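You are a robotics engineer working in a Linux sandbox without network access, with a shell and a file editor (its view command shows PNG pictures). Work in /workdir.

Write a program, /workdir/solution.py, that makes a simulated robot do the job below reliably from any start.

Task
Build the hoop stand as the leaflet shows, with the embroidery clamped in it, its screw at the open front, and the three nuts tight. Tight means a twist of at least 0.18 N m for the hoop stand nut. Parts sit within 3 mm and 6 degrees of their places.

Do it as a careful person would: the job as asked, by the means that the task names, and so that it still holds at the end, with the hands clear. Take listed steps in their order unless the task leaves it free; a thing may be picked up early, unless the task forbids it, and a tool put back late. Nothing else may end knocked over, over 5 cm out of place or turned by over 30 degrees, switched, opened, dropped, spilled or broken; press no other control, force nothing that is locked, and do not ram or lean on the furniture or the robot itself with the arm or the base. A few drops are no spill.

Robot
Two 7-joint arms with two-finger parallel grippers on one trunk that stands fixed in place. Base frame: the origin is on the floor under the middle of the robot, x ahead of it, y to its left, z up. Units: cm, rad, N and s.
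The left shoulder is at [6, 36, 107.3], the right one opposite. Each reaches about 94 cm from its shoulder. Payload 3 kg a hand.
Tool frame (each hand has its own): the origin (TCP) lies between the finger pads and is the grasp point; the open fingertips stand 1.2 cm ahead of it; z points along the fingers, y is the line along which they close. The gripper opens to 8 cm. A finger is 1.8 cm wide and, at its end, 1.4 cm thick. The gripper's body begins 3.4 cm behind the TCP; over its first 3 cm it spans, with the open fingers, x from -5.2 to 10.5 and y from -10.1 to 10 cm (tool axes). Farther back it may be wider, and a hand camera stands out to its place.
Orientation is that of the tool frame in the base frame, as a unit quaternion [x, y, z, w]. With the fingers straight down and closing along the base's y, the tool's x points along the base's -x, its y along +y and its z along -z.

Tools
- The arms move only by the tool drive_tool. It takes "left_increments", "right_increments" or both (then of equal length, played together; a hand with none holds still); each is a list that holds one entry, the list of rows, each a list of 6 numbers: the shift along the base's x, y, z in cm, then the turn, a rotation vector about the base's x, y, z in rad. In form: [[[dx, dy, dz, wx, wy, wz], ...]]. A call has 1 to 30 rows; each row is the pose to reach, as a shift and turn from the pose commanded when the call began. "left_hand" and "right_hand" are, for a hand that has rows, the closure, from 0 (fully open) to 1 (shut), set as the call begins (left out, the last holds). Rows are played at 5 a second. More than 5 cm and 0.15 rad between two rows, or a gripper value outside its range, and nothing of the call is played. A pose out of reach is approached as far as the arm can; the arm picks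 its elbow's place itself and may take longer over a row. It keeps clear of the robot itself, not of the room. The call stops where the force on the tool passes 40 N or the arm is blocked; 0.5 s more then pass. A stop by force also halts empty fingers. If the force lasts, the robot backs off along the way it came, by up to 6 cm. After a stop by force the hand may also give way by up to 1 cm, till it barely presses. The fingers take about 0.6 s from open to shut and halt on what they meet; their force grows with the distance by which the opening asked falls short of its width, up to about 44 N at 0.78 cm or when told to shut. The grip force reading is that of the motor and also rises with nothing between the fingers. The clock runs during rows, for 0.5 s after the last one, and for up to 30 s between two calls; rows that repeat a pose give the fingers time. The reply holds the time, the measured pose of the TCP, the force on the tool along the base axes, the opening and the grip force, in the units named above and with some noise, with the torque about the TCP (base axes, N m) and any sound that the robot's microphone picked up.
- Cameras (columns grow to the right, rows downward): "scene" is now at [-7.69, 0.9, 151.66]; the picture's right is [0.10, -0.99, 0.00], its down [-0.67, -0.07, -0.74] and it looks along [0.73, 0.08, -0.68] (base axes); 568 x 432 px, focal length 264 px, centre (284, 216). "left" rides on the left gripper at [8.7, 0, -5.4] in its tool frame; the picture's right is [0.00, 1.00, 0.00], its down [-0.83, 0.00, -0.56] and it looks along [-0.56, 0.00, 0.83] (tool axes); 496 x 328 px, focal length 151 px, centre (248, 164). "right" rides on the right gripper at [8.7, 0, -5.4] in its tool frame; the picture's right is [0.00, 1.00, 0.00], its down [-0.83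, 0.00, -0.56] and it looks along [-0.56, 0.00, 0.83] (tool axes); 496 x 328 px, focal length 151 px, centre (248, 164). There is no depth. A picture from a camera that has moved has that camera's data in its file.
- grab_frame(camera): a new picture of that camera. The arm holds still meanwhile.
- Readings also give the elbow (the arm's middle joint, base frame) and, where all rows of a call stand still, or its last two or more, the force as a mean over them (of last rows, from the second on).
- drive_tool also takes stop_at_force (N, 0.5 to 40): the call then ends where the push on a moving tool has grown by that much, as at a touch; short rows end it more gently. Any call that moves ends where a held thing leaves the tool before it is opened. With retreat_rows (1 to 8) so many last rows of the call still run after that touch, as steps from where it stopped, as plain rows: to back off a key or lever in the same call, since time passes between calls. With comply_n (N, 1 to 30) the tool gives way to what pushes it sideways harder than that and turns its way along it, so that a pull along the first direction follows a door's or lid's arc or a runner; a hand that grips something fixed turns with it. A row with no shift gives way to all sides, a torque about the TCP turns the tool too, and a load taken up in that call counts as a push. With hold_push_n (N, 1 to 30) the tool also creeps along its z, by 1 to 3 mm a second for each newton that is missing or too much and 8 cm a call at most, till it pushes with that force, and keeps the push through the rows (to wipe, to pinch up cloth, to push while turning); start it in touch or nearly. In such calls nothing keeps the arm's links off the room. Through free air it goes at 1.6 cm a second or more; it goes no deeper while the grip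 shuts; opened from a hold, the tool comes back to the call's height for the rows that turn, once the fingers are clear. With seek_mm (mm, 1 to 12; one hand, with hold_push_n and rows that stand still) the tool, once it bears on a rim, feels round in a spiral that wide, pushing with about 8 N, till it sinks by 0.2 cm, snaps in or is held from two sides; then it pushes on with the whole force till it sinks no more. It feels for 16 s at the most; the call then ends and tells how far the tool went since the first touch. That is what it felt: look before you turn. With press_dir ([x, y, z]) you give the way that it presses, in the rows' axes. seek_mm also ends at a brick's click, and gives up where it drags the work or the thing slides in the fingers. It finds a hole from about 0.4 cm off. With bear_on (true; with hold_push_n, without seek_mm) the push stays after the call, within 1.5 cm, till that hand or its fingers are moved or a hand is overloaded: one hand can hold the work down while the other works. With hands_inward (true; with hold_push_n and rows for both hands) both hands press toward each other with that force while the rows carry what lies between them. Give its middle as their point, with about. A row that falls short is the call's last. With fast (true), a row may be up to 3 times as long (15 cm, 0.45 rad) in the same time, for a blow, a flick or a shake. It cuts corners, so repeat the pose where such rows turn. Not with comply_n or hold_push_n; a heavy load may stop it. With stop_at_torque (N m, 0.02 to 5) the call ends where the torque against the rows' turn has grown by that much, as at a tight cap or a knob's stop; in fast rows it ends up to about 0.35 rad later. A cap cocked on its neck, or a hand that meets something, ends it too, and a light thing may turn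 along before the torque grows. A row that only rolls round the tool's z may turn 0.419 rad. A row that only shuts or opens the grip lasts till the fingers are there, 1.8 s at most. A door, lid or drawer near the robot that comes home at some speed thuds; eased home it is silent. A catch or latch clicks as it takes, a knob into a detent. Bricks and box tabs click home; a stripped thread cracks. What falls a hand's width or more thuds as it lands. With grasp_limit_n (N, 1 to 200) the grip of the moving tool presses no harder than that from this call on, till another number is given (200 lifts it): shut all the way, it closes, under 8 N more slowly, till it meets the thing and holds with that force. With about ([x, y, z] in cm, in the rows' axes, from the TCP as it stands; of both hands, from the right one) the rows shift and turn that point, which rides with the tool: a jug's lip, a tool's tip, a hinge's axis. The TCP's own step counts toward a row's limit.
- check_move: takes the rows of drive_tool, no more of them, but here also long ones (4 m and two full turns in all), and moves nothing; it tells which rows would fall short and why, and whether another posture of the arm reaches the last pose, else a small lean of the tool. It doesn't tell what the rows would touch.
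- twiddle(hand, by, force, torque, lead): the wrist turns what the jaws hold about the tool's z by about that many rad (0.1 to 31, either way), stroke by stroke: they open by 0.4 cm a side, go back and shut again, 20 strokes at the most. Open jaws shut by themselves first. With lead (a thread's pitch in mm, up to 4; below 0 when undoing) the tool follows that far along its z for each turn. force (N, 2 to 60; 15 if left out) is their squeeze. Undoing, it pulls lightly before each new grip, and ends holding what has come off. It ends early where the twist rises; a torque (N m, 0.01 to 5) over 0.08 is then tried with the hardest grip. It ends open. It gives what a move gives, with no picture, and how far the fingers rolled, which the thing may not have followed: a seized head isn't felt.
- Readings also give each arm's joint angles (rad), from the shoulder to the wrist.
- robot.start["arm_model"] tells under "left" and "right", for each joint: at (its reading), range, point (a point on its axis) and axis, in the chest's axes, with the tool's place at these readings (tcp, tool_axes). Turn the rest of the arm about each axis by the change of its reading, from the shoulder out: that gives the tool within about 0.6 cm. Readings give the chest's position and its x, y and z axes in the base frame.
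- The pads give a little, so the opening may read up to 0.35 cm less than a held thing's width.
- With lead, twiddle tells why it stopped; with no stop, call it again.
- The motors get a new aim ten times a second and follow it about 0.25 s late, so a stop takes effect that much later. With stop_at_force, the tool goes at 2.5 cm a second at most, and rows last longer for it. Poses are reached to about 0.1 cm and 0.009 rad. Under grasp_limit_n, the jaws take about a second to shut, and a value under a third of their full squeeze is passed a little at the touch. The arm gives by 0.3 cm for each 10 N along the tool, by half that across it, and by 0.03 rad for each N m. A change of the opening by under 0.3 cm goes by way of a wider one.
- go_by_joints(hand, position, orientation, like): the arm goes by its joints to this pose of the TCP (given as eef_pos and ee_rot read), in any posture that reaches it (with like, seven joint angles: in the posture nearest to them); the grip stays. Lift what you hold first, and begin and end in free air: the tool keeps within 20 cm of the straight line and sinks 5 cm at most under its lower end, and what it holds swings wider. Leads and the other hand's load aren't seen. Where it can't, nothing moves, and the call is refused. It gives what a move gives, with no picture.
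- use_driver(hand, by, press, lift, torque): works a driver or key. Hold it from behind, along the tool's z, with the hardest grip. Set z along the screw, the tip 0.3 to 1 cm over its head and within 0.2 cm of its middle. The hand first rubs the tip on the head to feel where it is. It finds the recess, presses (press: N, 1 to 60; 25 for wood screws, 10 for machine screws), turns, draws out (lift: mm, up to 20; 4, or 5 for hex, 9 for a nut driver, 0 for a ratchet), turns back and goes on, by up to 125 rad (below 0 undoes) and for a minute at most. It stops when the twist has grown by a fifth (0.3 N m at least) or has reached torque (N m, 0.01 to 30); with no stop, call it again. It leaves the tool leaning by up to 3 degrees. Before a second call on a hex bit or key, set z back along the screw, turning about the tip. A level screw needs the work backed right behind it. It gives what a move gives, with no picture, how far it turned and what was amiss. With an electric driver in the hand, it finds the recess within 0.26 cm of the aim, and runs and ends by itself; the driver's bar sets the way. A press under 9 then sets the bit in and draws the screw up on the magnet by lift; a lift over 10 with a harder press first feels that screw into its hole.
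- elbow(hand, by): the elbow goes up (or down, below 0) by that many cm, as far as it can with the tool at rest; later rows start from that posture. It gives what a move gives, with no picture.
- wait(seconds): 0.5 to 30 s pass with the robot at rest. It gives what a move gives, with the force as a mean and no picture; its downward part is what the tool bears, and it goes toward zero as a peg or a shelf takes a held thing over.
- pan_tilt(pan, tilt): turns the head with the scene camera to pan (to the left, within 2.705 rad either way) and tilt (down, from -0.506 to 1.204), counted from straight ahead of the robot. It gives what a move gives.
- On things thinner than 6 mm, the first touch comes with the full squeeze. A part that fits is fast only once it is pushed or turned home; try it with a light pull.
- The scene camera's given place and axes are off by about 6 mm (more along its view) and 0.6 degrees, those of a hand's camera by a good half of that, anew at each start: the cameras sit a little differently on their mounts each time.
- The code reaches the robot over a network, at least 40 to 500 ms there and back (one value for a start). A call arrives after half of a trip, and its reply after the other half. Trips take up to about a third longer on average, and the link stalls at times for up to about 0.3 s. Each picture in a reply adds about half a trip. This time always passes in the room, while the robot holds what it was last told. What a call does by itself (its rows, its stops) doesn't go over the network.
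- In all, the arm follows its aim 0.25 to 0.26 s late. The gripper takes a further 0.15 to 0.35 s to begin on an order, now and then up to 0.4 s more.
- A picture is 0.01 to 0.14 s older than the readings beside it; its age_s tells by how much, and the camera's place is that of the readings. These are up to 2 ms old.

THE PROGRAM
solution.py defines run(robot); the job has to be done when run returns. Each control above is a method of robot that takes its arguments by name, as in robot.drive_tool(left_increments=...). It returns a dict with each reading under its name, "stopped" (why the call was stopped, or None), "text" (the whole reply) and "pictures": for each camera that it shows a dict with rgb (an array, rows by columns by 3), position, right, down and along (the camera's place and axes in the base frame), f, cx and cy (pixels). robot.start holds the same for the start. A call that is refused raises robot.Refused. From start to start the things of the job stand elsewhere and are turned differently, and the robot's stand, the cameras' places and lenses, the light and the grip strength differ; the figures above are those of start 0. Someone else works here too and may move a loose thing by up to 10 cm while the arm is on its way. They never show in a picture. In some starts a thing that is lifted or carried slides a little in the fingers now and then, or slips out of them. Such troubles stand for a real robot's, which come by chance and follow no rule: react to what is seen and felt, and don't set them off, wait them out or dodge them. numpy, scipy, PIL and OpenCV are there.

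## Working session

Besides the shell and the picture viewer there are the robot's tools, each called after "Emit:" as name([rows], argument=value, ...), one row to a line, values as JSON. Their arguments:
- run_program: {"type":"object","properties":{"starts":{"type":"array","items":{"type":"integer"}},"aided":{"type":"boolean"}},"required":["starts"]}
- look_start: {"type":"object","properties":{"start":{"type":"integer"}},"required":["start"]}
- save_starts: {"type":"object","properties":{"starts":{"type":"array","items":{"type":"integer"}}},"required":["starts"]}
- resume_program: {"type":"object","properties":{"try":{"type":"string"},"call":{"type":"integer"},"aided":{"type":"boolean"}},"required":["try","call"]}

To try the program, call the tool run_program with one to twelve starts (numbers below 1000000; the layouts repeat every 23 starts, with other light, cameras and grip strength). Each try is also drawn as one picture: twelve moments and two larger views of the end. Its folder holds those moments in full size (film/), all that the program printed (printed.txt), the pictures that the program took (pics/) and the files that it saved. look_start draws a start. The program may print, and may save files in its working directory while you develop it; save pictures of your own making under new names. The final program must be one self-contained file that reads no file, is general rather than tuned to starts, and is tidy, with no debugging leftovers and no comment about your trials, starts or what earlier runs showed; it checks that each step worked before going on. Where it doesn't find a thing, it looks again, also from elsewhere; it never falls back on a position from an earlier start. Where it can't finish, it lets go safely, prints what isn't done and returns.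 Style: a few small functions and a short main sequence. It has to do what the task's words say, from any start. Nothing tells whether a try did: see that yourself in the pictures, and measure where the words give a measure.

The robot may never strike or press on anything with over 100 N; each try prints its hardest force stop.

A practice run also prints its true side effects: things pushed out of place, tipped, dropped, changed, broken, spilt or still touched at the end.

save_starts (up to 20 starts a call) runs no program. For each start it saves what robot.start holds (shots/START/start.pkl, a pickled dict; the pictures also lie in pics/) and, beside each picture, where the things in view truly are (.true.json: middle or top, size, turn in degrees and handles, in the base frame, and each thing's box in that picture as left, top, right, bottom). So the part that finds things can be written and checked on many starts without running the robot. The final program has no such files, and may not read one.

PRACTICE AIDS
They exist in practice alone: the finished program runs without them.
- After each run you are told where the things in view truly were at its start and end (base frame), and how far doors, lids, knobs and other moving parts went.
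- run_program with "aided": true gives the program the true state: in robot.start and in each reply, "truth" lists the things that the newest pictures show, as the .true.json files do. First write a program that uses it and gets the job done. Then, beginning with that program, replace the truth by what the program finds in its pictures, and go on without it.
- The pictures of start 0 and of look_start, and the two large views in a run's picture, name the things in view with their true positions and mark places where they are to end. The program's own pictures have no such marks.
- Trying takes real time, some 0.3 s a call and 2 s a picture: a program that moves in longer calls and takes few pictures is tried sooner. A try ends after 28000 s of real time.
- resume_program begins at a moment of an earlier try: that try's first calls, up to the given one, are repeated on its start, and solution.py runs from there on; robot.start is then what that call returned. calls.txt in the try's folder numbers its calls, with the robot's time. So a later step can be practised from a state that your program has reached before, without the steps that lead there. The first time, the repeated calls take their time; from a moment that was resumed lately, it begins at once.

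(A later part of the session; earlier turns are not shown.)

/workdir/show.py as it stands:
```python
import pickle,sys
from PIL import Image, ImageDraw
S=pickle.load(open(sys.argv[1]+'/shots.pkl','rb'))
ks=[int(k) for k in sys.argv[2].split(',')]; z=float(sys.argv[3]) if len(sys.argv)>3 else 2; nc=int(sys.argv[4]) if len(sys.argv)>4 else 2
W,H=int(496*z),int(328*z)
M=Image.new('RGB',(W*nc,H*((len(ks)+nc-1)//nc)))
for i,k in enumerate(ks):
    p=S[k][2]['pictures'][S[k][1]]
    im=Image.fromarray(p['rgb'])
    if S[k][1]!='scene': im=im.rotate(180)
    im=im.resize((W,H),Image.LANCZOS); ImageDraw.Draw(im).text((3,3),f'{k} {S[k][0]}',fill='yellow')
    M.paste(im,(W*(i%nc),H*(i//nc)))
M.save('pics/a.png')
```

View /workdir/pics/a.png

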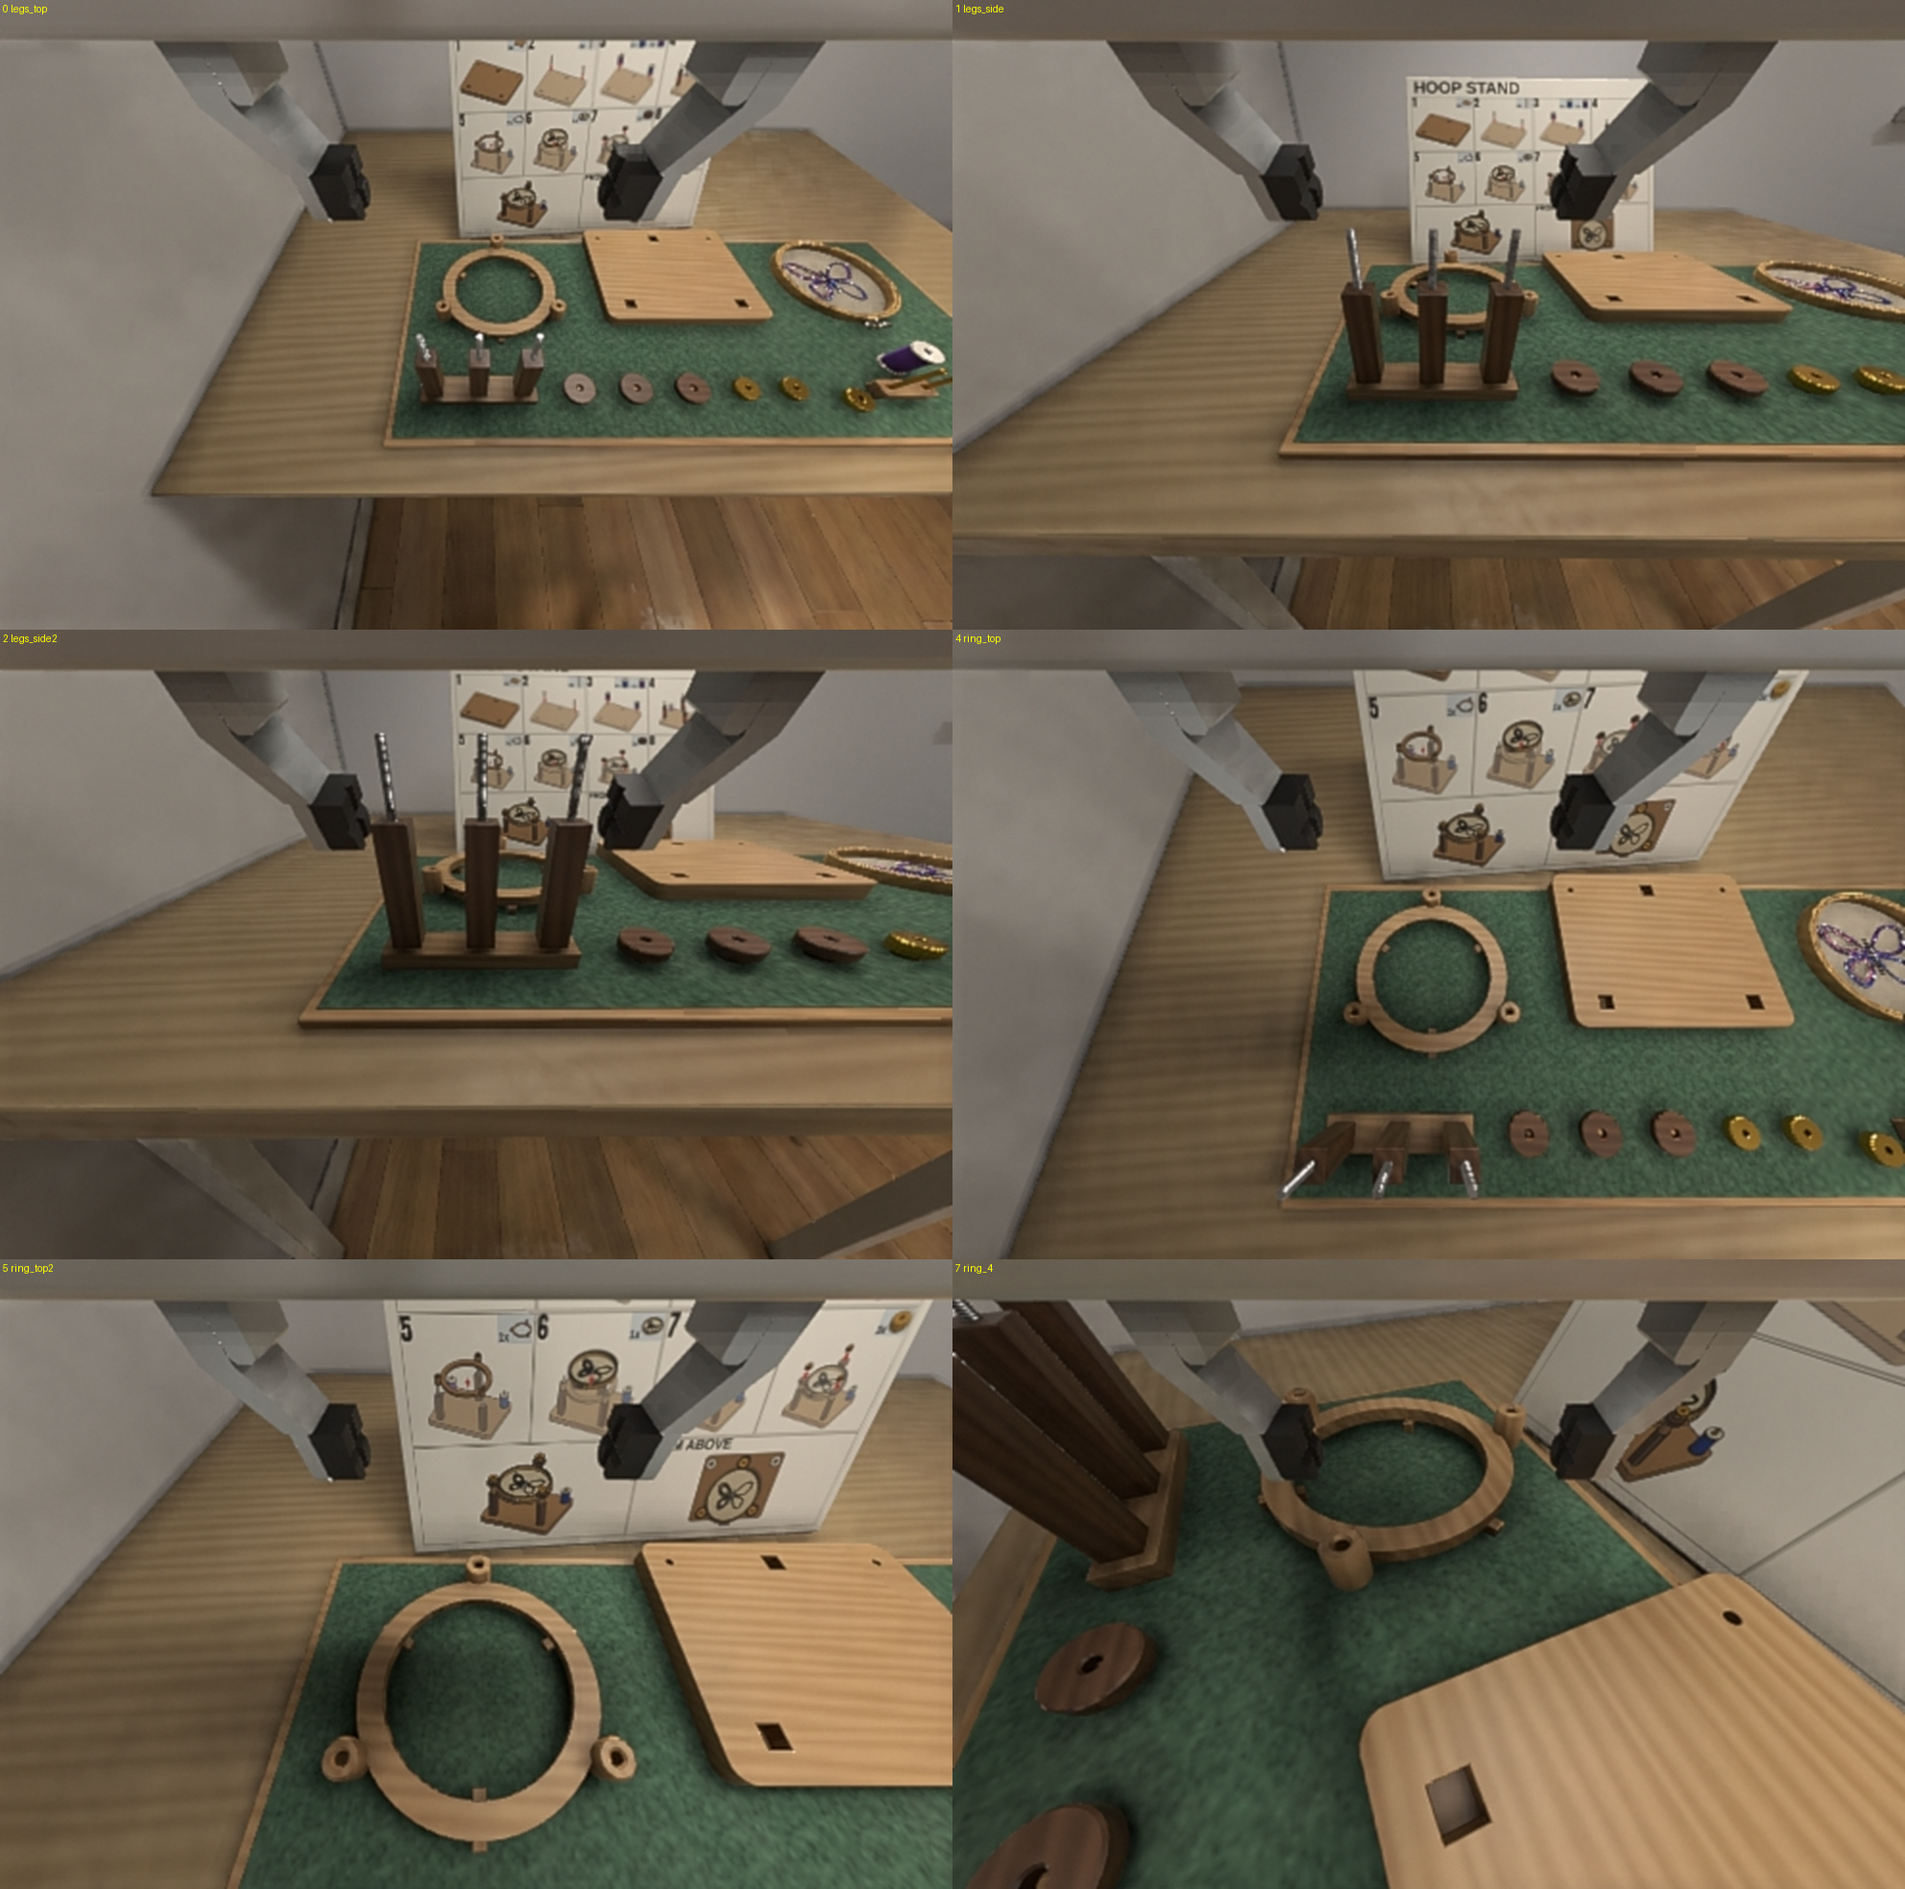

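```bash
cd /workdir; python3 show.py runs/005_start2 10,15,16,17,18,20 2 2
```

```text
(no output)
```

View /workdir/pics/a.png

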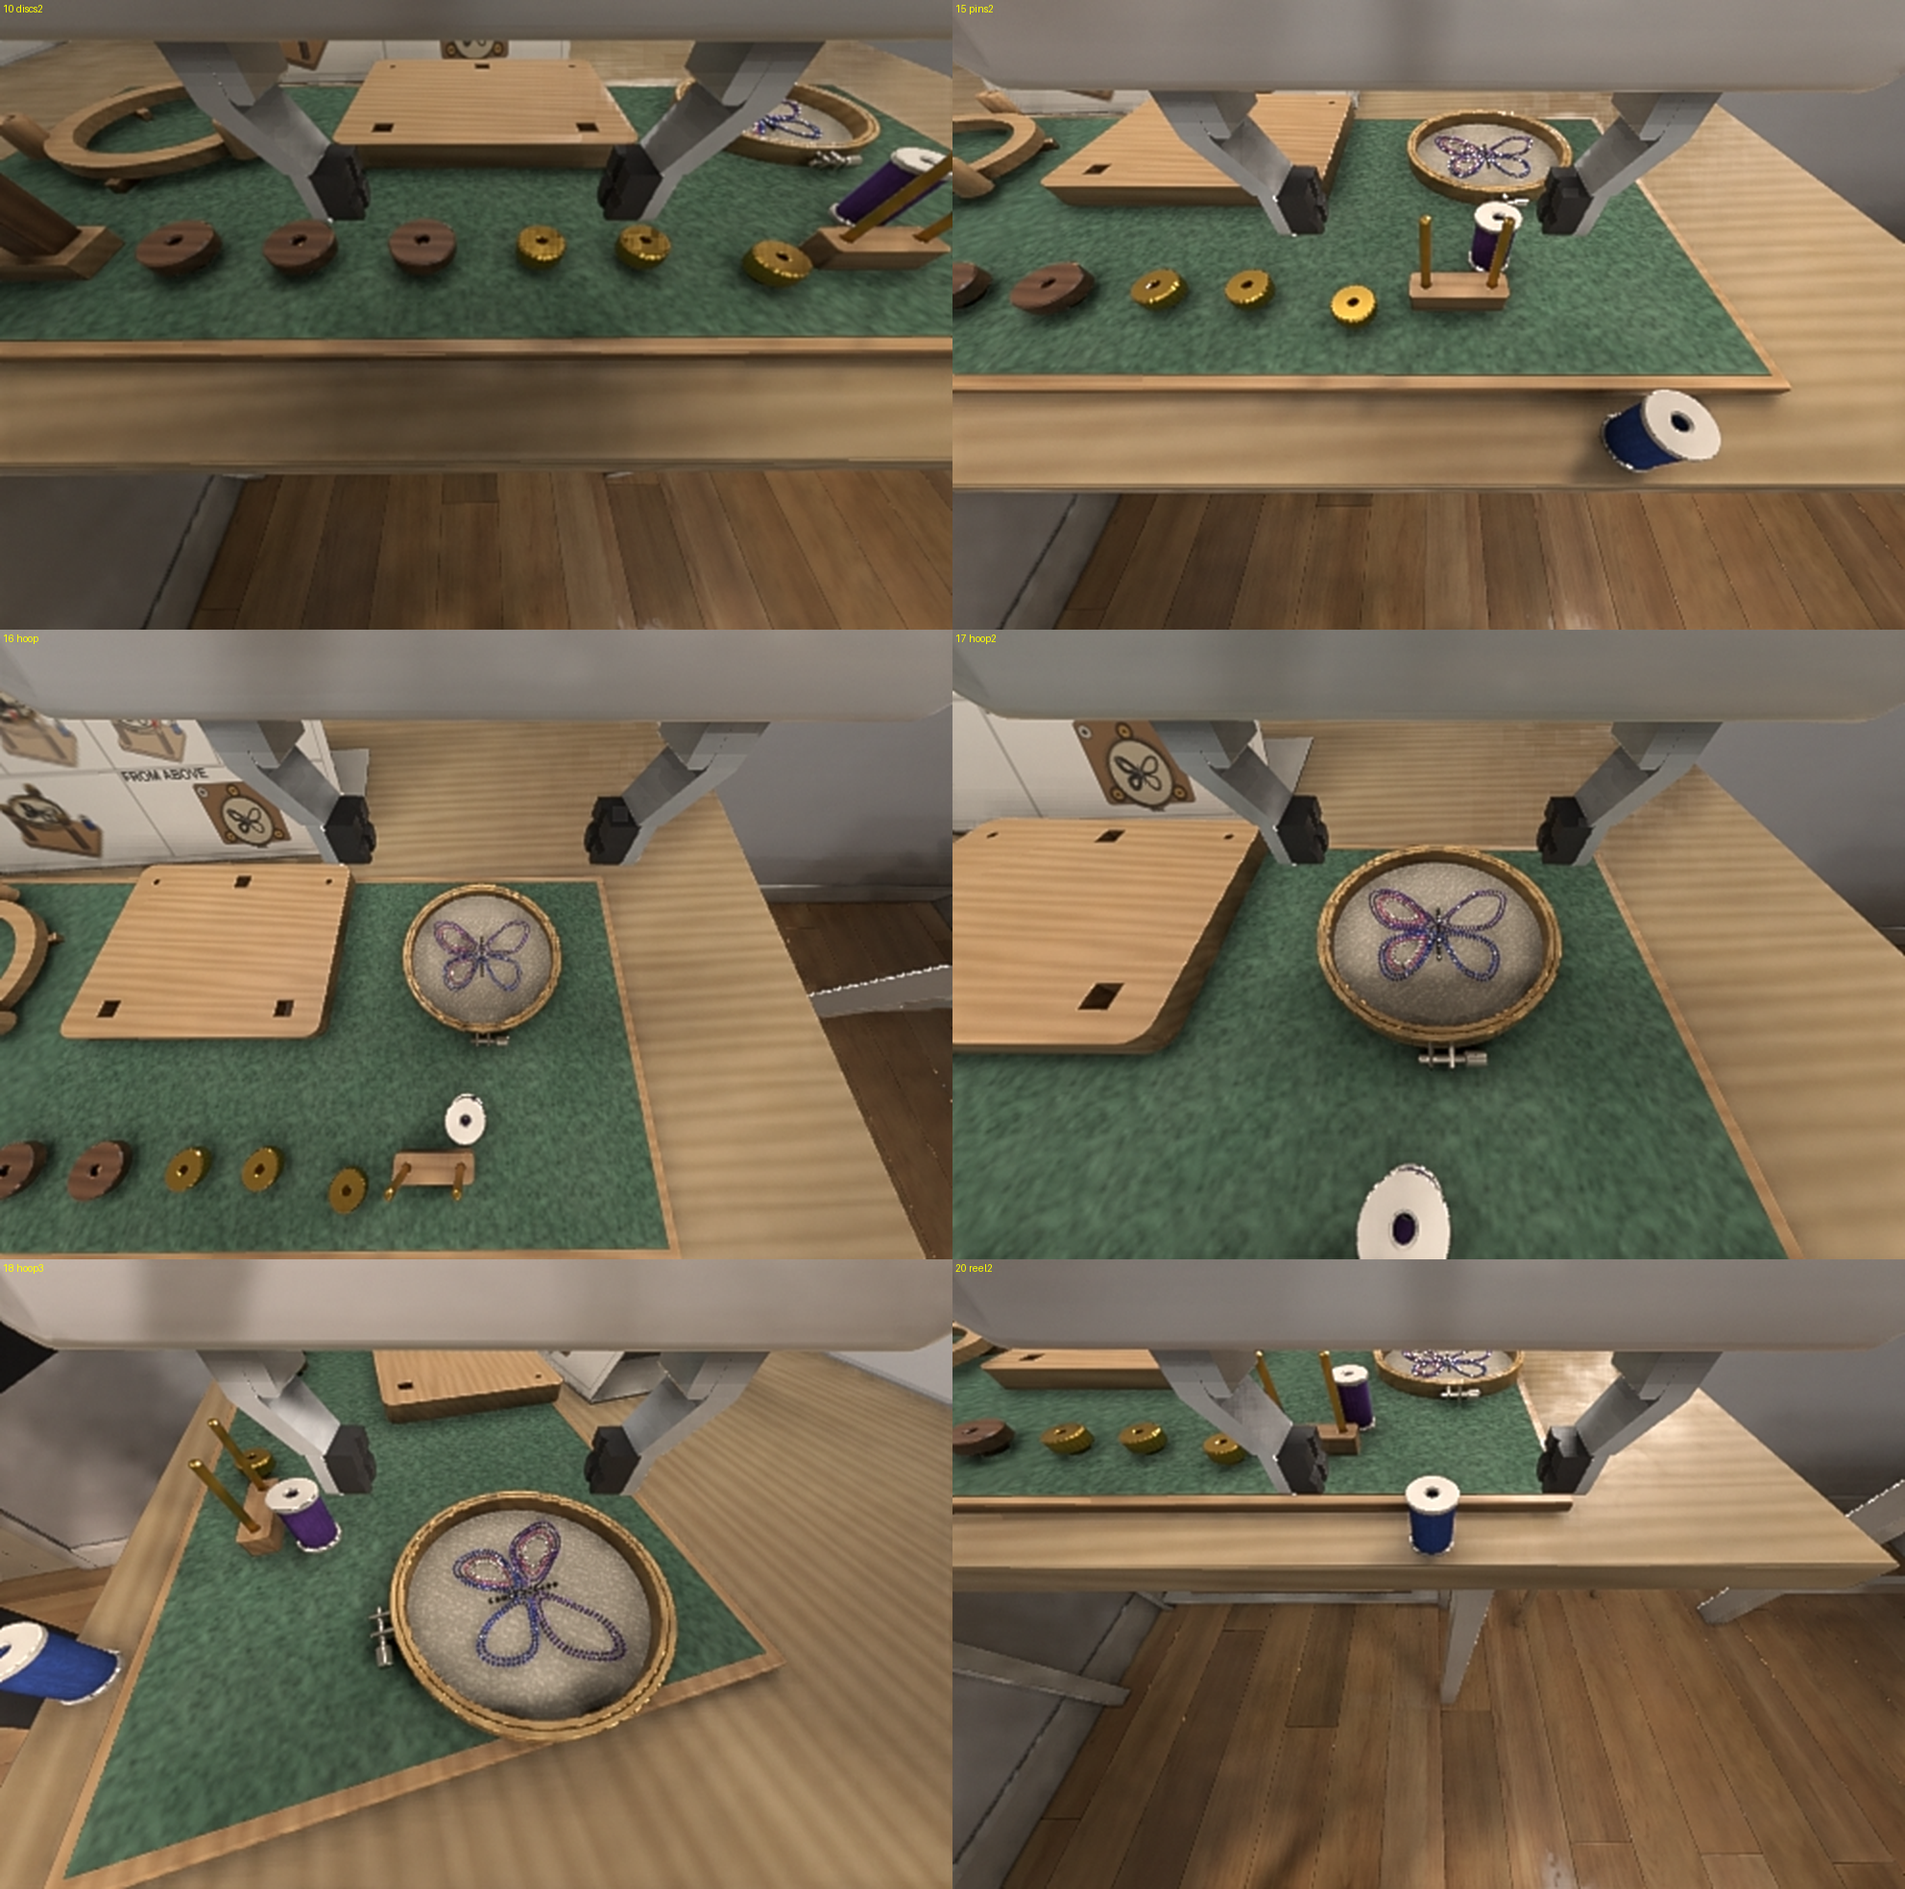

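```bash
cd /workdir; cat > cal0.py <<'E'
import numpy as np, cv2, pickle, sys, itertools, time
from scipy.spatial.transform import Rotation as Rot
from scipy.optimize import least_squares
class View:
    def __init__(s,p,fix=np.zeros(6)):
        s.raw=p; s.rgb=p['rgb']; s.set(fix)
    def set(s,fix):
        p=s.raw
        A=Rot.from_matrix(np.c_[p['right'],p['down'],p['along']]).as_matrix()
        s.o=p['position']+A@fix[:3]; s.A=A@Rot.from_rotvec(fix[3:6]).as_matrix()
        ex=list(fix[6:])+[0]*5
        s.f=p['f']*(1+ex[1]); s.c=np.array([p['cx']-.5+ex[3],p['cy']-.5+ex[4]]); s.k=ex[2]
    def px(s,P):
        q=(P-s.o)@s.A; n=q[...,:2]/np.maximum(q[...,2:],1e-3)
        return s.c+s.f*n*(1+s.k*np.minimum((n**2).sum(-1,keepdims=True),6))
    def ray(s,uv):
        d=(np.asarray(uv,float)-s.c)/s.f; n=d
        if s.k:
            for i in range(6): n=d/(1+s.k*(n**2).sum(-1,keepdims=True))
        return np.concatenate([n,np.ones_like(n[...,:1])],-1)@s.A.T
    def hit(s,uv,z):
        r=s.ray(uv); return s.o+r*((z-s.o[2])/r[...,2:])
    def top(s,x0,x1,y0,y1,z,res,img=None):
        X,Y=np.meshgrid(np.arange(x1,x0,-res),np.arange(y1,y0,-res),indexing='ij')
        P=np.stack([X,Y,np.full_like(X,z)],-1); uv=s.px(P).astype(np.float32)
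        return cv2.remap(s.rgb if img is None else img,uv[...,0],uv[...,1],cv2.INTER_CUBIC),P
def green(rgb):
    f=cv2.GaussianBlur(rgb,(0,0),1).astype(np.float32)+1
    return (f[...,1]>1.15*f[...,0])&(f[...,1]>1.05*f[...,2])
def matches(V,z,win,res=.1,half=12):
    T=[]
    for v in V:
        im,P=v.top(58,95,-40,45,z,res)
        d=np.linalg.norm(P-v.o,axis=-1)
        m=green(im)&(d*d/(v.o[2]-z)<45)
        g=np.log(im.astype(np.float32).sum(-1)+10); g=cv2.GaussianBlur(g,(0,0),1.2)-cv2.GaussianBlur(g,(0,0),4)
        T.append((g,cv2.erode(m.astype(np.uint8),np.ones((2*half+9,)*2,np.uint8))))
    out=[]
    for a,b in itertools.combinations(range(len(V)),2):
        m=T[a][1]&T[b][1]; e=half+win
        for i in range(e,m.shape[0]-e-1,15):
            for j in range(e,m.shape[1]-e-1,15):
                if not m[i,j]: continue
                c=cv2.matchTemplate(T[b][0][i-e:i+e+1,j-e:j+e+1],T[a][0][i-half:i+half+1,j-half:j+half+1],cv2.TM_CCOEFF_NORMED)
                u,w=np.unravel_index(c.argmax(),c.shape)
                if c[u,w]<.6 or min(u,w)==0 or max(u,w)==2*win: continue
                du=(c[u-1,w]-c[u+1,w])/(2*(c[u-1,w]+c[u+1,w]-2*c[u,w])); dw=(c[u,w-1]-c[u,w+1])/(2*(c[u,w-1]+c[u,w+1]-2*c[u,w]))
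                Q=P[i,j]-res*np.array([u+du-win,w+dw-win,0])
                out.append((a,b,*V[a].px(P[i,j]),*V[b].px(Q)))
    return np.array(out)
def solve(V,M,x,free):
    def res(y):
        xx=x.copy(); xx[free]=y
        for v in V: v.set(xx)
        A=np.zeros((len(M),3)); B=A.copy()
        for k,v in enumerate(V):
            m=M[:,0]==k; A[m]=v.hit(M[m,2:4],75+xx[6]); m=M[:,1]==k; B[m]=v.hit(M[m,4:6],75+xx[6])
        return (A-B)[:,:2].ravel()
    r=least_squares(res,x[free],loss='soft_l1',f_scale=.03); r=least_squares(res,r.x,loss='cauchy',f_scale=.03); e=res(r.x); x=x.copy(); x[free]=r.x
    print(len(M),'med',np.median(abs(e)).round(4),'inl',(abs(e)<.06).mean().round(2),x.round(4))
    return x
if __name__=='__main__':
    np.set_printoptions(suppress=True,linewidth=160)
    S=pickle.load(open(sys.argv[1]+'/shots.pkl','rb')); F={}
    for cam in ['left','right']:
        V=[View(s[2]['pictures'][cam]) for s in S if s[1]==cam]
        x=np.zeros(11)
        for win in [20,5,3]:
            t=time.time(); M=matches(V,75+x[6],win); x=solve(V,M,x,list(range(6)))
        F[cam]=x
        solve(V,M,x,list(range(7))); solve(V,M,x,list(range(9))); solve(V,M,x,list(range(11)))
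    pickle.dump(F,open(sys.argv[1]+'/fix.pkl','wb'))
E
time python3 cal0.py runs/005_start2
```

```text
691 med 0.0098 inl 0.99 [ 0.3401 -0.1059  0.3325 -0.0016 -0.0029  0.0011  0.      0.      0.      0.      0.    ]
713 med 0.0084 inl 0.99 [ 0.3429 -0.107   0.3348 -0.0017 -0.0029  0.001   0.      0.      0.      0.      0.    ]
704 med 0.0082 inl 0.99 [ 0.3419 -0.1048  0.3344 -0.0016 -0.0029  0.0011  0.      0.      0.      0.      0.    ]
704 med 0.0082 inl 0.99 [ 0.3426 -0.1111  0.3415 -0.0016 -0.0029  0.001  -0.0095  0.      0.      0.      0.    ]
704 med 0.0082 inl 0.99 [ 0.3434 -0.1112  0.3467 -0.0017 -0.0029  0.001  -0.0063 -0.0006  0.0004  0.      0.    ]
704 med 0.0083 inl 1.0 [ 0.3415 -0.1146  0.339  -0.0015 -0.0036  0.0008 -0.0093 -0.0005  0.0009 -0.1399 -0.0376]
434 med 0.0107 inl 1.0 [ 0.168   0.0508 -0.5632 -0.0014 -0.0019 -0.0022  0.      0.      0.      0.      0.    ]
455 med 0.0113 inl 1.0 [ 0.1767  0.0457 -0.5639 -0.0016 -0.0022 -0.0022  0.      0.      0.      0.      0.    ]
430 med 0.0106 inl 1.0 [ 0.1781  0.0488 -0.5597 -0.0015 -0.0022 -0.0022  0.      0.      0.      0.      0.    ]
430 med 0.0097 inl 1.0 [ 0.179   0.0104 -0.5031 -0.002  -0.0022 -0.0022 -0.058   0.      0.      0.      0.    ]
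430 med 0.01 inl 1.0 [ 0.182   0.0267 -0.4885 -0.002  -0.0022 -0.0022 -0.0269 -0.0017 -0.0011  0.      0.    ]
430 med 0.0081 inl 1.0 [ 0.1812  0.0395 -0.5149 -0.0003 -0.0032 -0.002  -0.0204 -0.0003  0.0001 -0.2065 -0.2303]
real	0m5.706s
user	0m5.931s
sys	0m0.574s
```

```bash
cd /workdir; cat > meas.py <<'E'
from cal0 import *
from PIL import Image, ImageDraw
S=pickle.load(open('runs/005_start2/shots.pkl','rb')); F=pickle.load(open('runs/005_start2/fix.pkl','rb'))
V=[View(s[2]['pictures'][s[1]],F[s[1]][:6]) for s in S]
def plane(v,o,a,b,half,n=480,tick=1,label=''):
    t=(np.arange(n)-n/2+.5)*2*half/n
    P=np.array(o)+t[None,:,None]*np.array(a)-t[:,None,None]*np.array(b)
    uv=v.px(P).astype(np.float32)
    im=Image.fromarray(cv2.remap(v.rgb,uv[...,0],uv[...,1],cv2.INTER_CUBIC)); d=ImageDraw.Draw(im)
    for i in np.arange(-int(half/tick),int(half/tick)+1)*tick:
        for j in np.arange(-int(half/tick),int(half/tick)+1)*tick:
            x,y=n/2+i*n/2/half,n/2+j*n/2/half
            d.rectangle([x-1,y-1,x,y],fill='red' if i==0 or j==0 else 'cyan')
    d.text((2,2),label,fill='yellow')
    return im
def sheet(ims,nc=4,name='pics/a.png'):
    w,h=ims[0].size
    M=Image.new('RGB',(w*nc,h*((len(ims)+nc-1)//nc)))
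    for i,im in enumerate(ims): M.paste(im,(w*(i%nc),h*(i//nc)))
    M.save(name)
if __name__=='__main__':
  R_,F_,U_=[0,-1,0],[1,0,0],[0,0,1]
  sheet([plane(V[12],[83.7,2.5,77],R_,F_,12,label='base z77'),
   plane(V[7],[77.1,10.2,77],R_,F_,2.5,tick=.5,label='mortise 77.1,10.2'),
   plane(V[7],[90.3,11.3,77],R_,F_,2.5,tick=.5,label='pinhole 90.3,11.3'),
   plane(V[5],[81.5,28,78.1],R_,F_,10,label='ring z78.1'),
   plane(V[5],[81.5,28,76.8],R_,F_,10,label='ring z76.8'),
   plane(V[2],[64.5,31,82],R_,U_,7,label='legs front x64.5 z82'),
   plane(V[2],[65.5,31,86],R_,U_,3,tick=.5,label='stud z86'),
   plane(V[17],[82.8,-22.5,76.4],R_,F_,10,label='hoop z76.4'),
   plane(V[10],[65.5,6.1,76.5],R_,F_,2.5,tick=.5,label='disc'),
   plane(V[10],[65.5,-.3,76.4],R_,F_,2.5,tick=.5,label='nut'),
   plane(V[17],[68.9,-21.1,78.8],R_,F_,2.5,tick=.5,label='reel'),
   plane(V[20],[57.1,-27.1,76],R_,U_,3,tick=.5,label='reel side z76'),
   plane(V[15],[65.5,-18.7,78],R_,U_,4,tick=.5,label='pins z78'),
   plane(V[20],[64.2,-12.5,76],[.6,-.8,0],U_,2.5,tick=.5,label='nut side z76'),
   plane(V[7],[76.1,20.3,77],[1,-.3,0],U_,2.5,tick=.5,label='boss side z77'),
   plane(V[4],[65.5,6.1,76.5],R_,F_,2.5,tick=.5,label='disc'),
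  ])
E
python3 meas.py
```

```text
(no output)
```

View /workdir/pics/a.png

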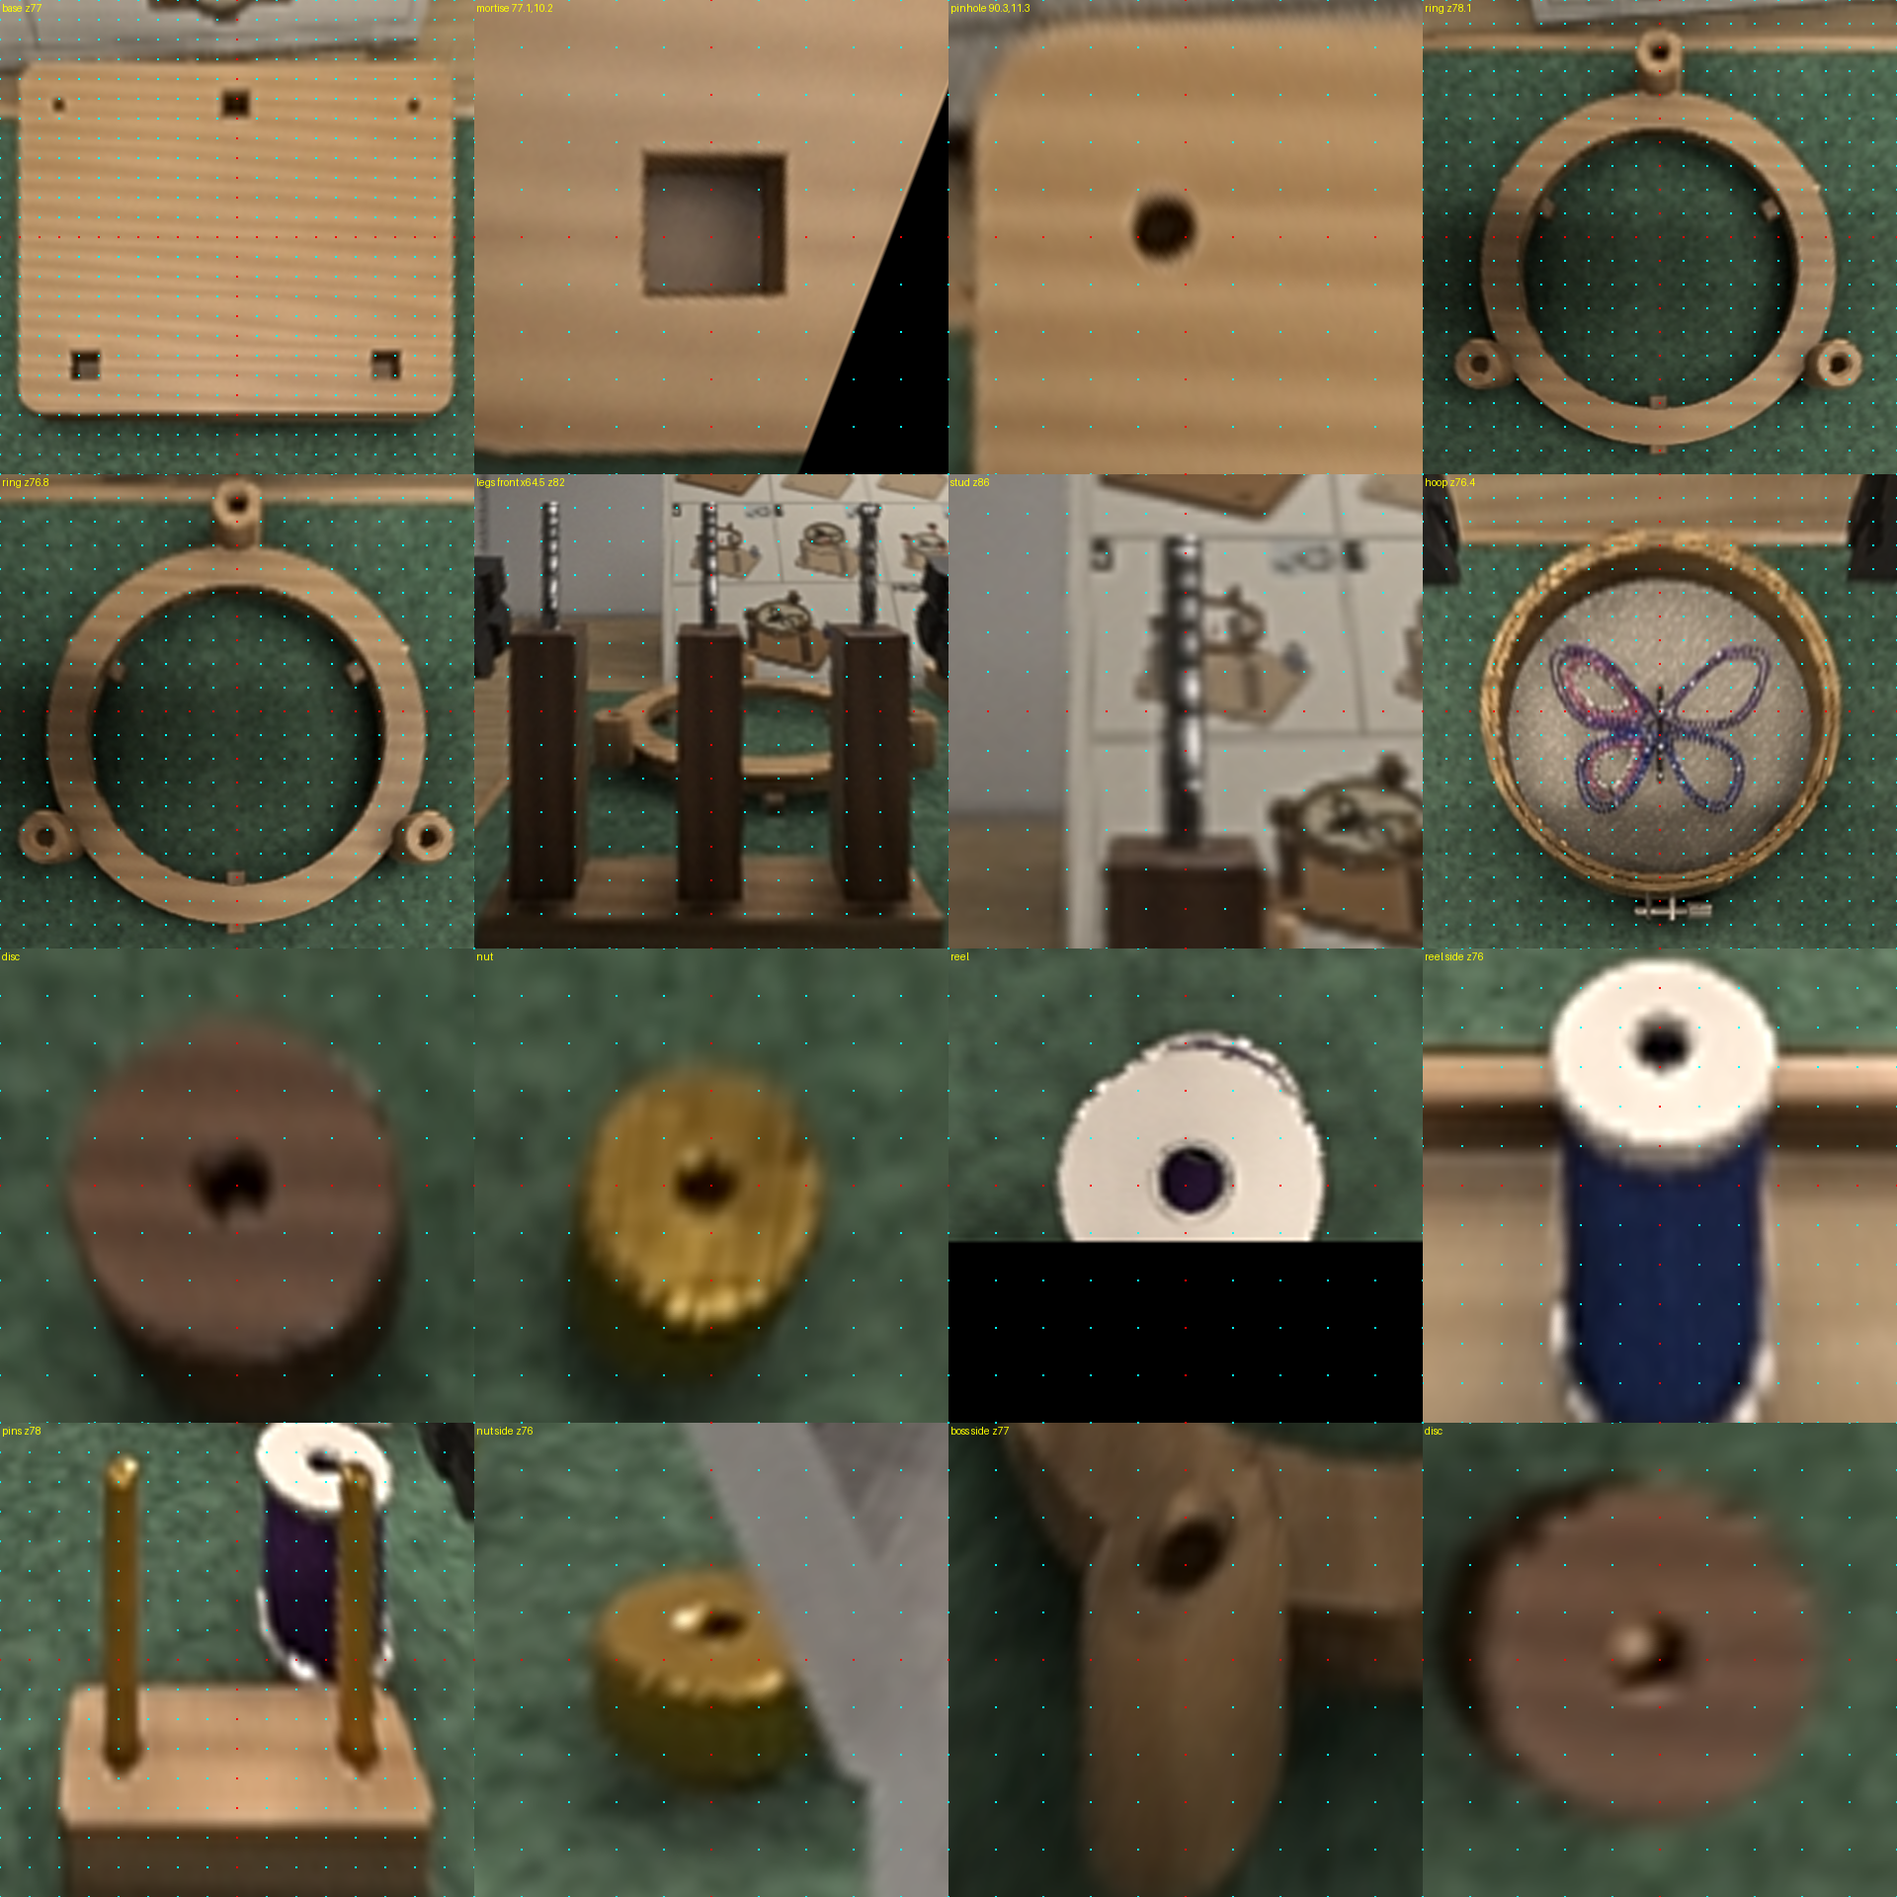

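```bash
cd /workdir; cat > lib0.py <<'E'
import numpy as np, pickle, time
from scipy.spatial.transform import Rotation as Rot
np.set_printoptions(suppress=True, precision=3, linewidth=170)
DOWN = Rot.from_quat([0,1,0,0])
def Rz(a): return Rot.from_rotvec([0,0,a])
def Ry(a): return Rot.from_rotvec([0,a,0])
def Rx(a): return Rot.from_rotvec([a,0,0])
def O(yaw,tilt=0): return Rz(yaw)*Ry(-tilt)*DOWN
UP=np.array([0,0,1.])
class Arm:
    def __init__(s, robot, name):
        s.robot, s.name = robot, name
        r=robot.start
        if name+'_eef_pos' not in r: r=robot.wait(seconds=.5)
        s.take(r); s.cp, s.cR = s.p, s.R
    def take(s, r):
        s.r = r; n = s.name
        s.p = np.array(r[n+'_eef_pos'], float); s.R = Rot.from_quat(r[n+'_ee_rot'])
        s.f = np.array(r[n+'_ft_force']); s.w = r[n+'_width']; s.q=np.array(r[n+'_joint angles']); s.t=np.array(r[n+'_wrist_torque'])
        return r
    def go(s, p=None, R=None, grip=None, step=4.0, turn=0.14, hold=0, **kw):
        p = s.cp if p is None else np.array(p, float); R = s.cR if R is None else R
        while True:
            d = p - s.cp; w = (R*s.cR.inv()).as_rotvec()
            n = max(1, int(np.ceil(max(np.linalg.norm(d)/step, np.linalg.norm(w)/turn))))
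            rows = [list(map(float, np.r_[d, w]*k/n)) for k in range(1, n+1)]
            rows += [rows[-1]]*hold
            a = {s.name+'_increments': [rows[:30]]}
            if grip is not None: a[s.name+'_hand'] = float(grip)
            r = s.take(s.robot.drive_tool(**a, **kw))
            l=np.array(rows[:30][-1]); s.cp=s.cp+l[:3]; s.cR=Rot.from_rotvec(l[3:])*s.cR
            s.err=s.p-s.cp; s.rerr=(s.R*s.cR.inv()).as_rotvec()
            if r['stopped'] or 'hold_push_n' in kw or np.linalg.norm(s.err)>.8: s.cp=s.p; s.cR=s.R
            if len(rows) <= 30 or r['stopped']: return r
    def say(s,tag):
        r=s.r
        extra=[l for l in r['text'].split('\n') if not l.startswith(('t:','left_','right_','chest','head','left joints','right joints'))]
        print(tag,'t',r['t'],'p',s.p,'err',getattr(s,'err',0),getattr(s,'rerr',0),'f',s.f,'tq',s.t,'w',s.w,r[s.name+'_grip_force'],r['stopped'] or '',extra or '')
def truth(r,name): return [(t['centre'],t['yaw'],t['tilt']) for t in r['truth'] if name in t['name']]
SHOTS=[]
def shot(robot, cam, tag):
    r = robot.grab_frame(camera=cam)
    SHOTS.append((tag, cam, r))
    pickle.dump(SHOTS, open('shots.pkl','wb'))
    return r
E
cat > ex3.py <<'E'
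def run(robot):
    L, R = Arm(robot,'left'), Arm(robot,'right')
    L.go([58,14,100],O(0)); L.say('a')
    for i in range(3): L.go(hold=1); L.say('hold')
    for i in range(4): L.go(L.cp+np.array([58,14,100])-L.p); L.say('corr')
    R.go([58,-17,108],O(np.pi/2,.9),hold=3); R.say('r'); shot(robot,'right','hand'); shot(robot,'left','x')
    L.go([58,14,100],O(-np.pi/2),hold=3); L.say('a'); shot(robot,'right','hand'); shot(robot,'left','x')
    L.go([58,14,100],O(-np.pi+.001),hold=3); L.say('a'); shot(robot,'right','hand'); shot(robot,'left','x')
    R.go([55,-35,105],O(0)); 
    T=O(-np.pi-.35,-.35)
    L.go([80,5,90],T); L.say('a');print(L.q)
    L.go([80,5,79.5],T,hold=2); L.say('a');print(L.q); print(truth(shot(robot,'left','base'),'base'))
    L.go([80,5,77],T,step=.3,stop_at_force=4); L.say('touch')
    L.go(L.cp+[-3,0,0],step=.3,hold_push_n=8,press_dir=[0,0,-1]); L.say('drag8'); print(truth(L.r,'base'))
    print(truth(shot(robot,'left','base'),'base'))
    L.go(L.cp+[0,2,0],step=.3,hold_push_n=20,press_dir=[0,0,-1]); L.say('drag20'); print(truth(shot(robot,'left','base'),'base'))
    L.go(L.cp,Rz(.1)*L.cR,turn=.02,hold_push_n=20,press_dir=[0,0,-1]); L.say('turn20'); print(truth(shot(robot,'left','base'),'base'))
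    L.go(L.cp+[0,0,5]); L.say('up')
E
cat lib0.py ex3.py > solution.py
```

```text
(no output)
```

Emit:
run_program(starts=[2], aided=true)

```text
start 2: the program ran to its end; ended at 38 s after 29 calls; force stops 0; side effects: none; picture: runs/006_start2/film.png
truly, at the start (base frame, cm): hoop stand base middle [83.7, 2.5, 76.0], turned -90.0 degrees; walnut leg middle [65.5, 36.0, 81.6], turned -90.0 degrees; walnut leg middle [65.5, 31.0, 81.6], turned -90.0 degrees; walnut leg middle [65.5, 26.0, 81.6], turned -90.0 degrees; hoop seat ring middle [81.5, 28.0, 77.0], turned -90.0 degrees; beaded embroidery hoop middle [82.2, -22.5, 75.7], turned -90.0 degrees; walnut clamp disc middle [65.5, 19.3, 76.0], turned -90.0 degrees; walnut clamp disc middle [65.5, 12.7, 76.0], turned -90.0 degrees; walnut clamp disc middle [65.5, 6.1, 76.0], turned -90.0 degrees; brass spool pin middle [65.5, -16.7, 78.1], turned -90.0 degrees; purple nylon reel middle [68.9, -21.1, 76.9], turned -13.0 degrees; brass spool pin middle [65.5, -20.7, 78.1], turned -90.0 degrees; blue nylon reel middle [57.1, -27.1, 75.9], turned -25.0 degrees; hoop stand nut middle [65.5, -0.3, 75.7], turned -90.0 degrees; hoop stand nut middle [65.5, -5.9, 75.7], turned -90.0 degrees; hoop stand nut middle [64.2, -12.5, 75.7], turned 14.0 degrees
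truly, at the end (base frame, cm): hoop stand base middle [78.4, 0.6, 76.0], turned -88.0 degrees; walnut leg middle [65.5, 36.0, 81.6], turned -90.0 degrees; walnut leg middle [65.5, 31.0, 81.6], turned -90.0 degrees; walnut leg middle [65.5, 26.0, 81.6], turned -90.0 degrees; hoop seat ring middle [81.5, 28.0, 77.0], turned -90.0 degrees; beaded embroidery hoop middle [82.2, -22.5, 75.7], turned -90.0 degrees; walnut clamp disc middle [65.5, 19.3, 76.0], turned -90.0 degrees; walnut clamp disc middle [65.5, 12.7, 76.0], turned -90.0 degrees; walnut clamp disc middle [65.5, 6.1, 76.0], turned -90.0 degrees; brass spool pin middle [65.5, -16.7, 78.1], turned -90.0 degrees; purple nylon reel middle [68.9, -21.1, 76.9], turned -13.0 degrees; brass spool pin middle [65.5, -20.7, 78.1], turned -90.0 degrees; blue nylon reel middle [57.1, -27.1, 75.9], turned -25.0 degrees; hoop stand nut middle [65.5, -0.3, 75.7], turned -90.0 degrees; hoop stand nut middle [65.5, -5.9, 75.7], turned -90.0 degrees; hoop stand nut middle [64.2, -12.5, 75.7], turned 14.0 degrees
rr [-0.05 -0.01  0.03] [0. 0. 0.] f [-0.2 -0.2  0. ] tq [ 0.01  0.02 -0.03] w 8.01 0.0  
corr t 5.1 p [ 57.95  13.99 100.03] err [-0.1  -0.02  0.06] [0. 0. 0.] f [-0.6  0.1 -0.6] tq [-0.02 -0.02 -0.02] w 8.01 0.0  
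corr t 6.0 p [58.09 13.99 99.92] err [-0.01 -0.03 -0.02] [0. 0. 0.] f [ 0.4  0.9 -0.4] tq [0.02 0.02 0.  ] w 8.01 0.0  
corr t 6.8 p [ 58.    13.96 100.02] err [-0.01 -0.07  0.  ] [0. 0. 0.] f [-0.5  0.6  0.3] tq [ 0.01 -0.02  0.  ] w 8.01 0.1  
corr t 7.6 p [ 57.97  14.06 100.02] err [-0.04 -0.01  0.02] [0. 0. 0.] f [-0.2  0.  -0.4] tq [ 0.01 -0.04 -0.05] w 8.01 0.0  
r t 11.4 p [ 58.05 -16.98 108.01] err [0.05 0.02 0.01] [-0.001 -0.    -0.003] f [ 0.3  0.5 -0.3] tq [ 0.03 -0.01  0.01] w 7.99 0.1  
a t 15.4 p [ 57.96  14.03 100.  ] err [-0.04  0.03  0.  ] [0.004 0.001 0.003] f [ 0.4 -0.4  0.3] tq [-0.01  0.01 -0.01] w 8.01 0.0  
a t 19.5 p [ 58.01  13.99 100.01] err [ 0.01 -0.01  0.01] [ 0.    -0.004  0.003] f [0.5 0.1 0.2] tq [ 0.    0.01 -0.02] w 8.01 0.0  
a t 25.3 p [80.02  5.03 89.91] err [ 0.02  0.03 -0.09] [ 0.001  0.003 -0.001] f [-0.7  1.   0.5] tq [-0.01 -0.03  0.01] w 8.01 0.1  
[ 0.187  0.862  0.279  1.353 -0.358  0.621 -2.901]
a t 26.9 p [80.04  5.1  79.49] err [ 0.04  0.1  -0.01] [ 0.    -0.001  0.001] f [-0.6 -0.2 -0.3] tq [0.02 0.   0.  ] w 8.01 0.1  
[ 0.234  1.049  0.211  1.286 -0.365  0.487 -2.889]
[([78.7, 0.5, 76.0], -88.0, 0)]
touch t 29.0 p [80.04  5.04 78.45] err [0.04 0.04 1.45] [0.001 0.001 0.001] f [0.3 0.3 0. ] tq [-0.04 -0.04  0.  ] w 8.01 0.1 stopped in row 6 (left hand): the force on the tool changed by as much as was asked; the commanded pose now lies on the row's line, as far along as the tool got ["stopped in row 6 (left hand): the force on the tool changed by as much as was asked; the commanded pose now lies on the row's line, as far along as the tool got"]
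drag8 t 31.6 p [77.31  5.02 78.48] err [ 0.27 -0.02  0.03] [-0.004 -0.01  -0.   ] f [ 4.9  0.5 10.4] tq [-0.04 -0.02  0.02] w 8.01 0.0  
[([78.4, 0.5, 76.0], -88.0, 0)]
[([78.4, 0.5, 76.0], -88.0, 0)]
drag20 t 33.9 p [77.2   6.4  78.47] err [-0.11 -0.62 -0.01] [-0.002 -0.008 -0.006] f [ 2.6 -7.9 14.9] tq [ 0.26  0.01 -0.14] w 7.97 0.2  
[([78.4, 0.6, 76.0], -88.0, 0)]
turn20 t 36.1 p [77.26  6.78 78.47] err [0.06 0.38 0.  ] [-0.001  0.003 -0.004] f [ 6.6 -3.2 16.8] tq [ 0.35 -0.18 -0.26] w 7.97 0.0  
[([78.4, 0.6, 76.0], -88.0, 0)]
up t 37.5 p [76.96  7.02 82.04] err [-0.3   0.24 -1.43] [0.002 0.014 0.012] f [0.4 0.  0.7] tq [-0.01  0.   -0.02] w 8.0 0.0
```

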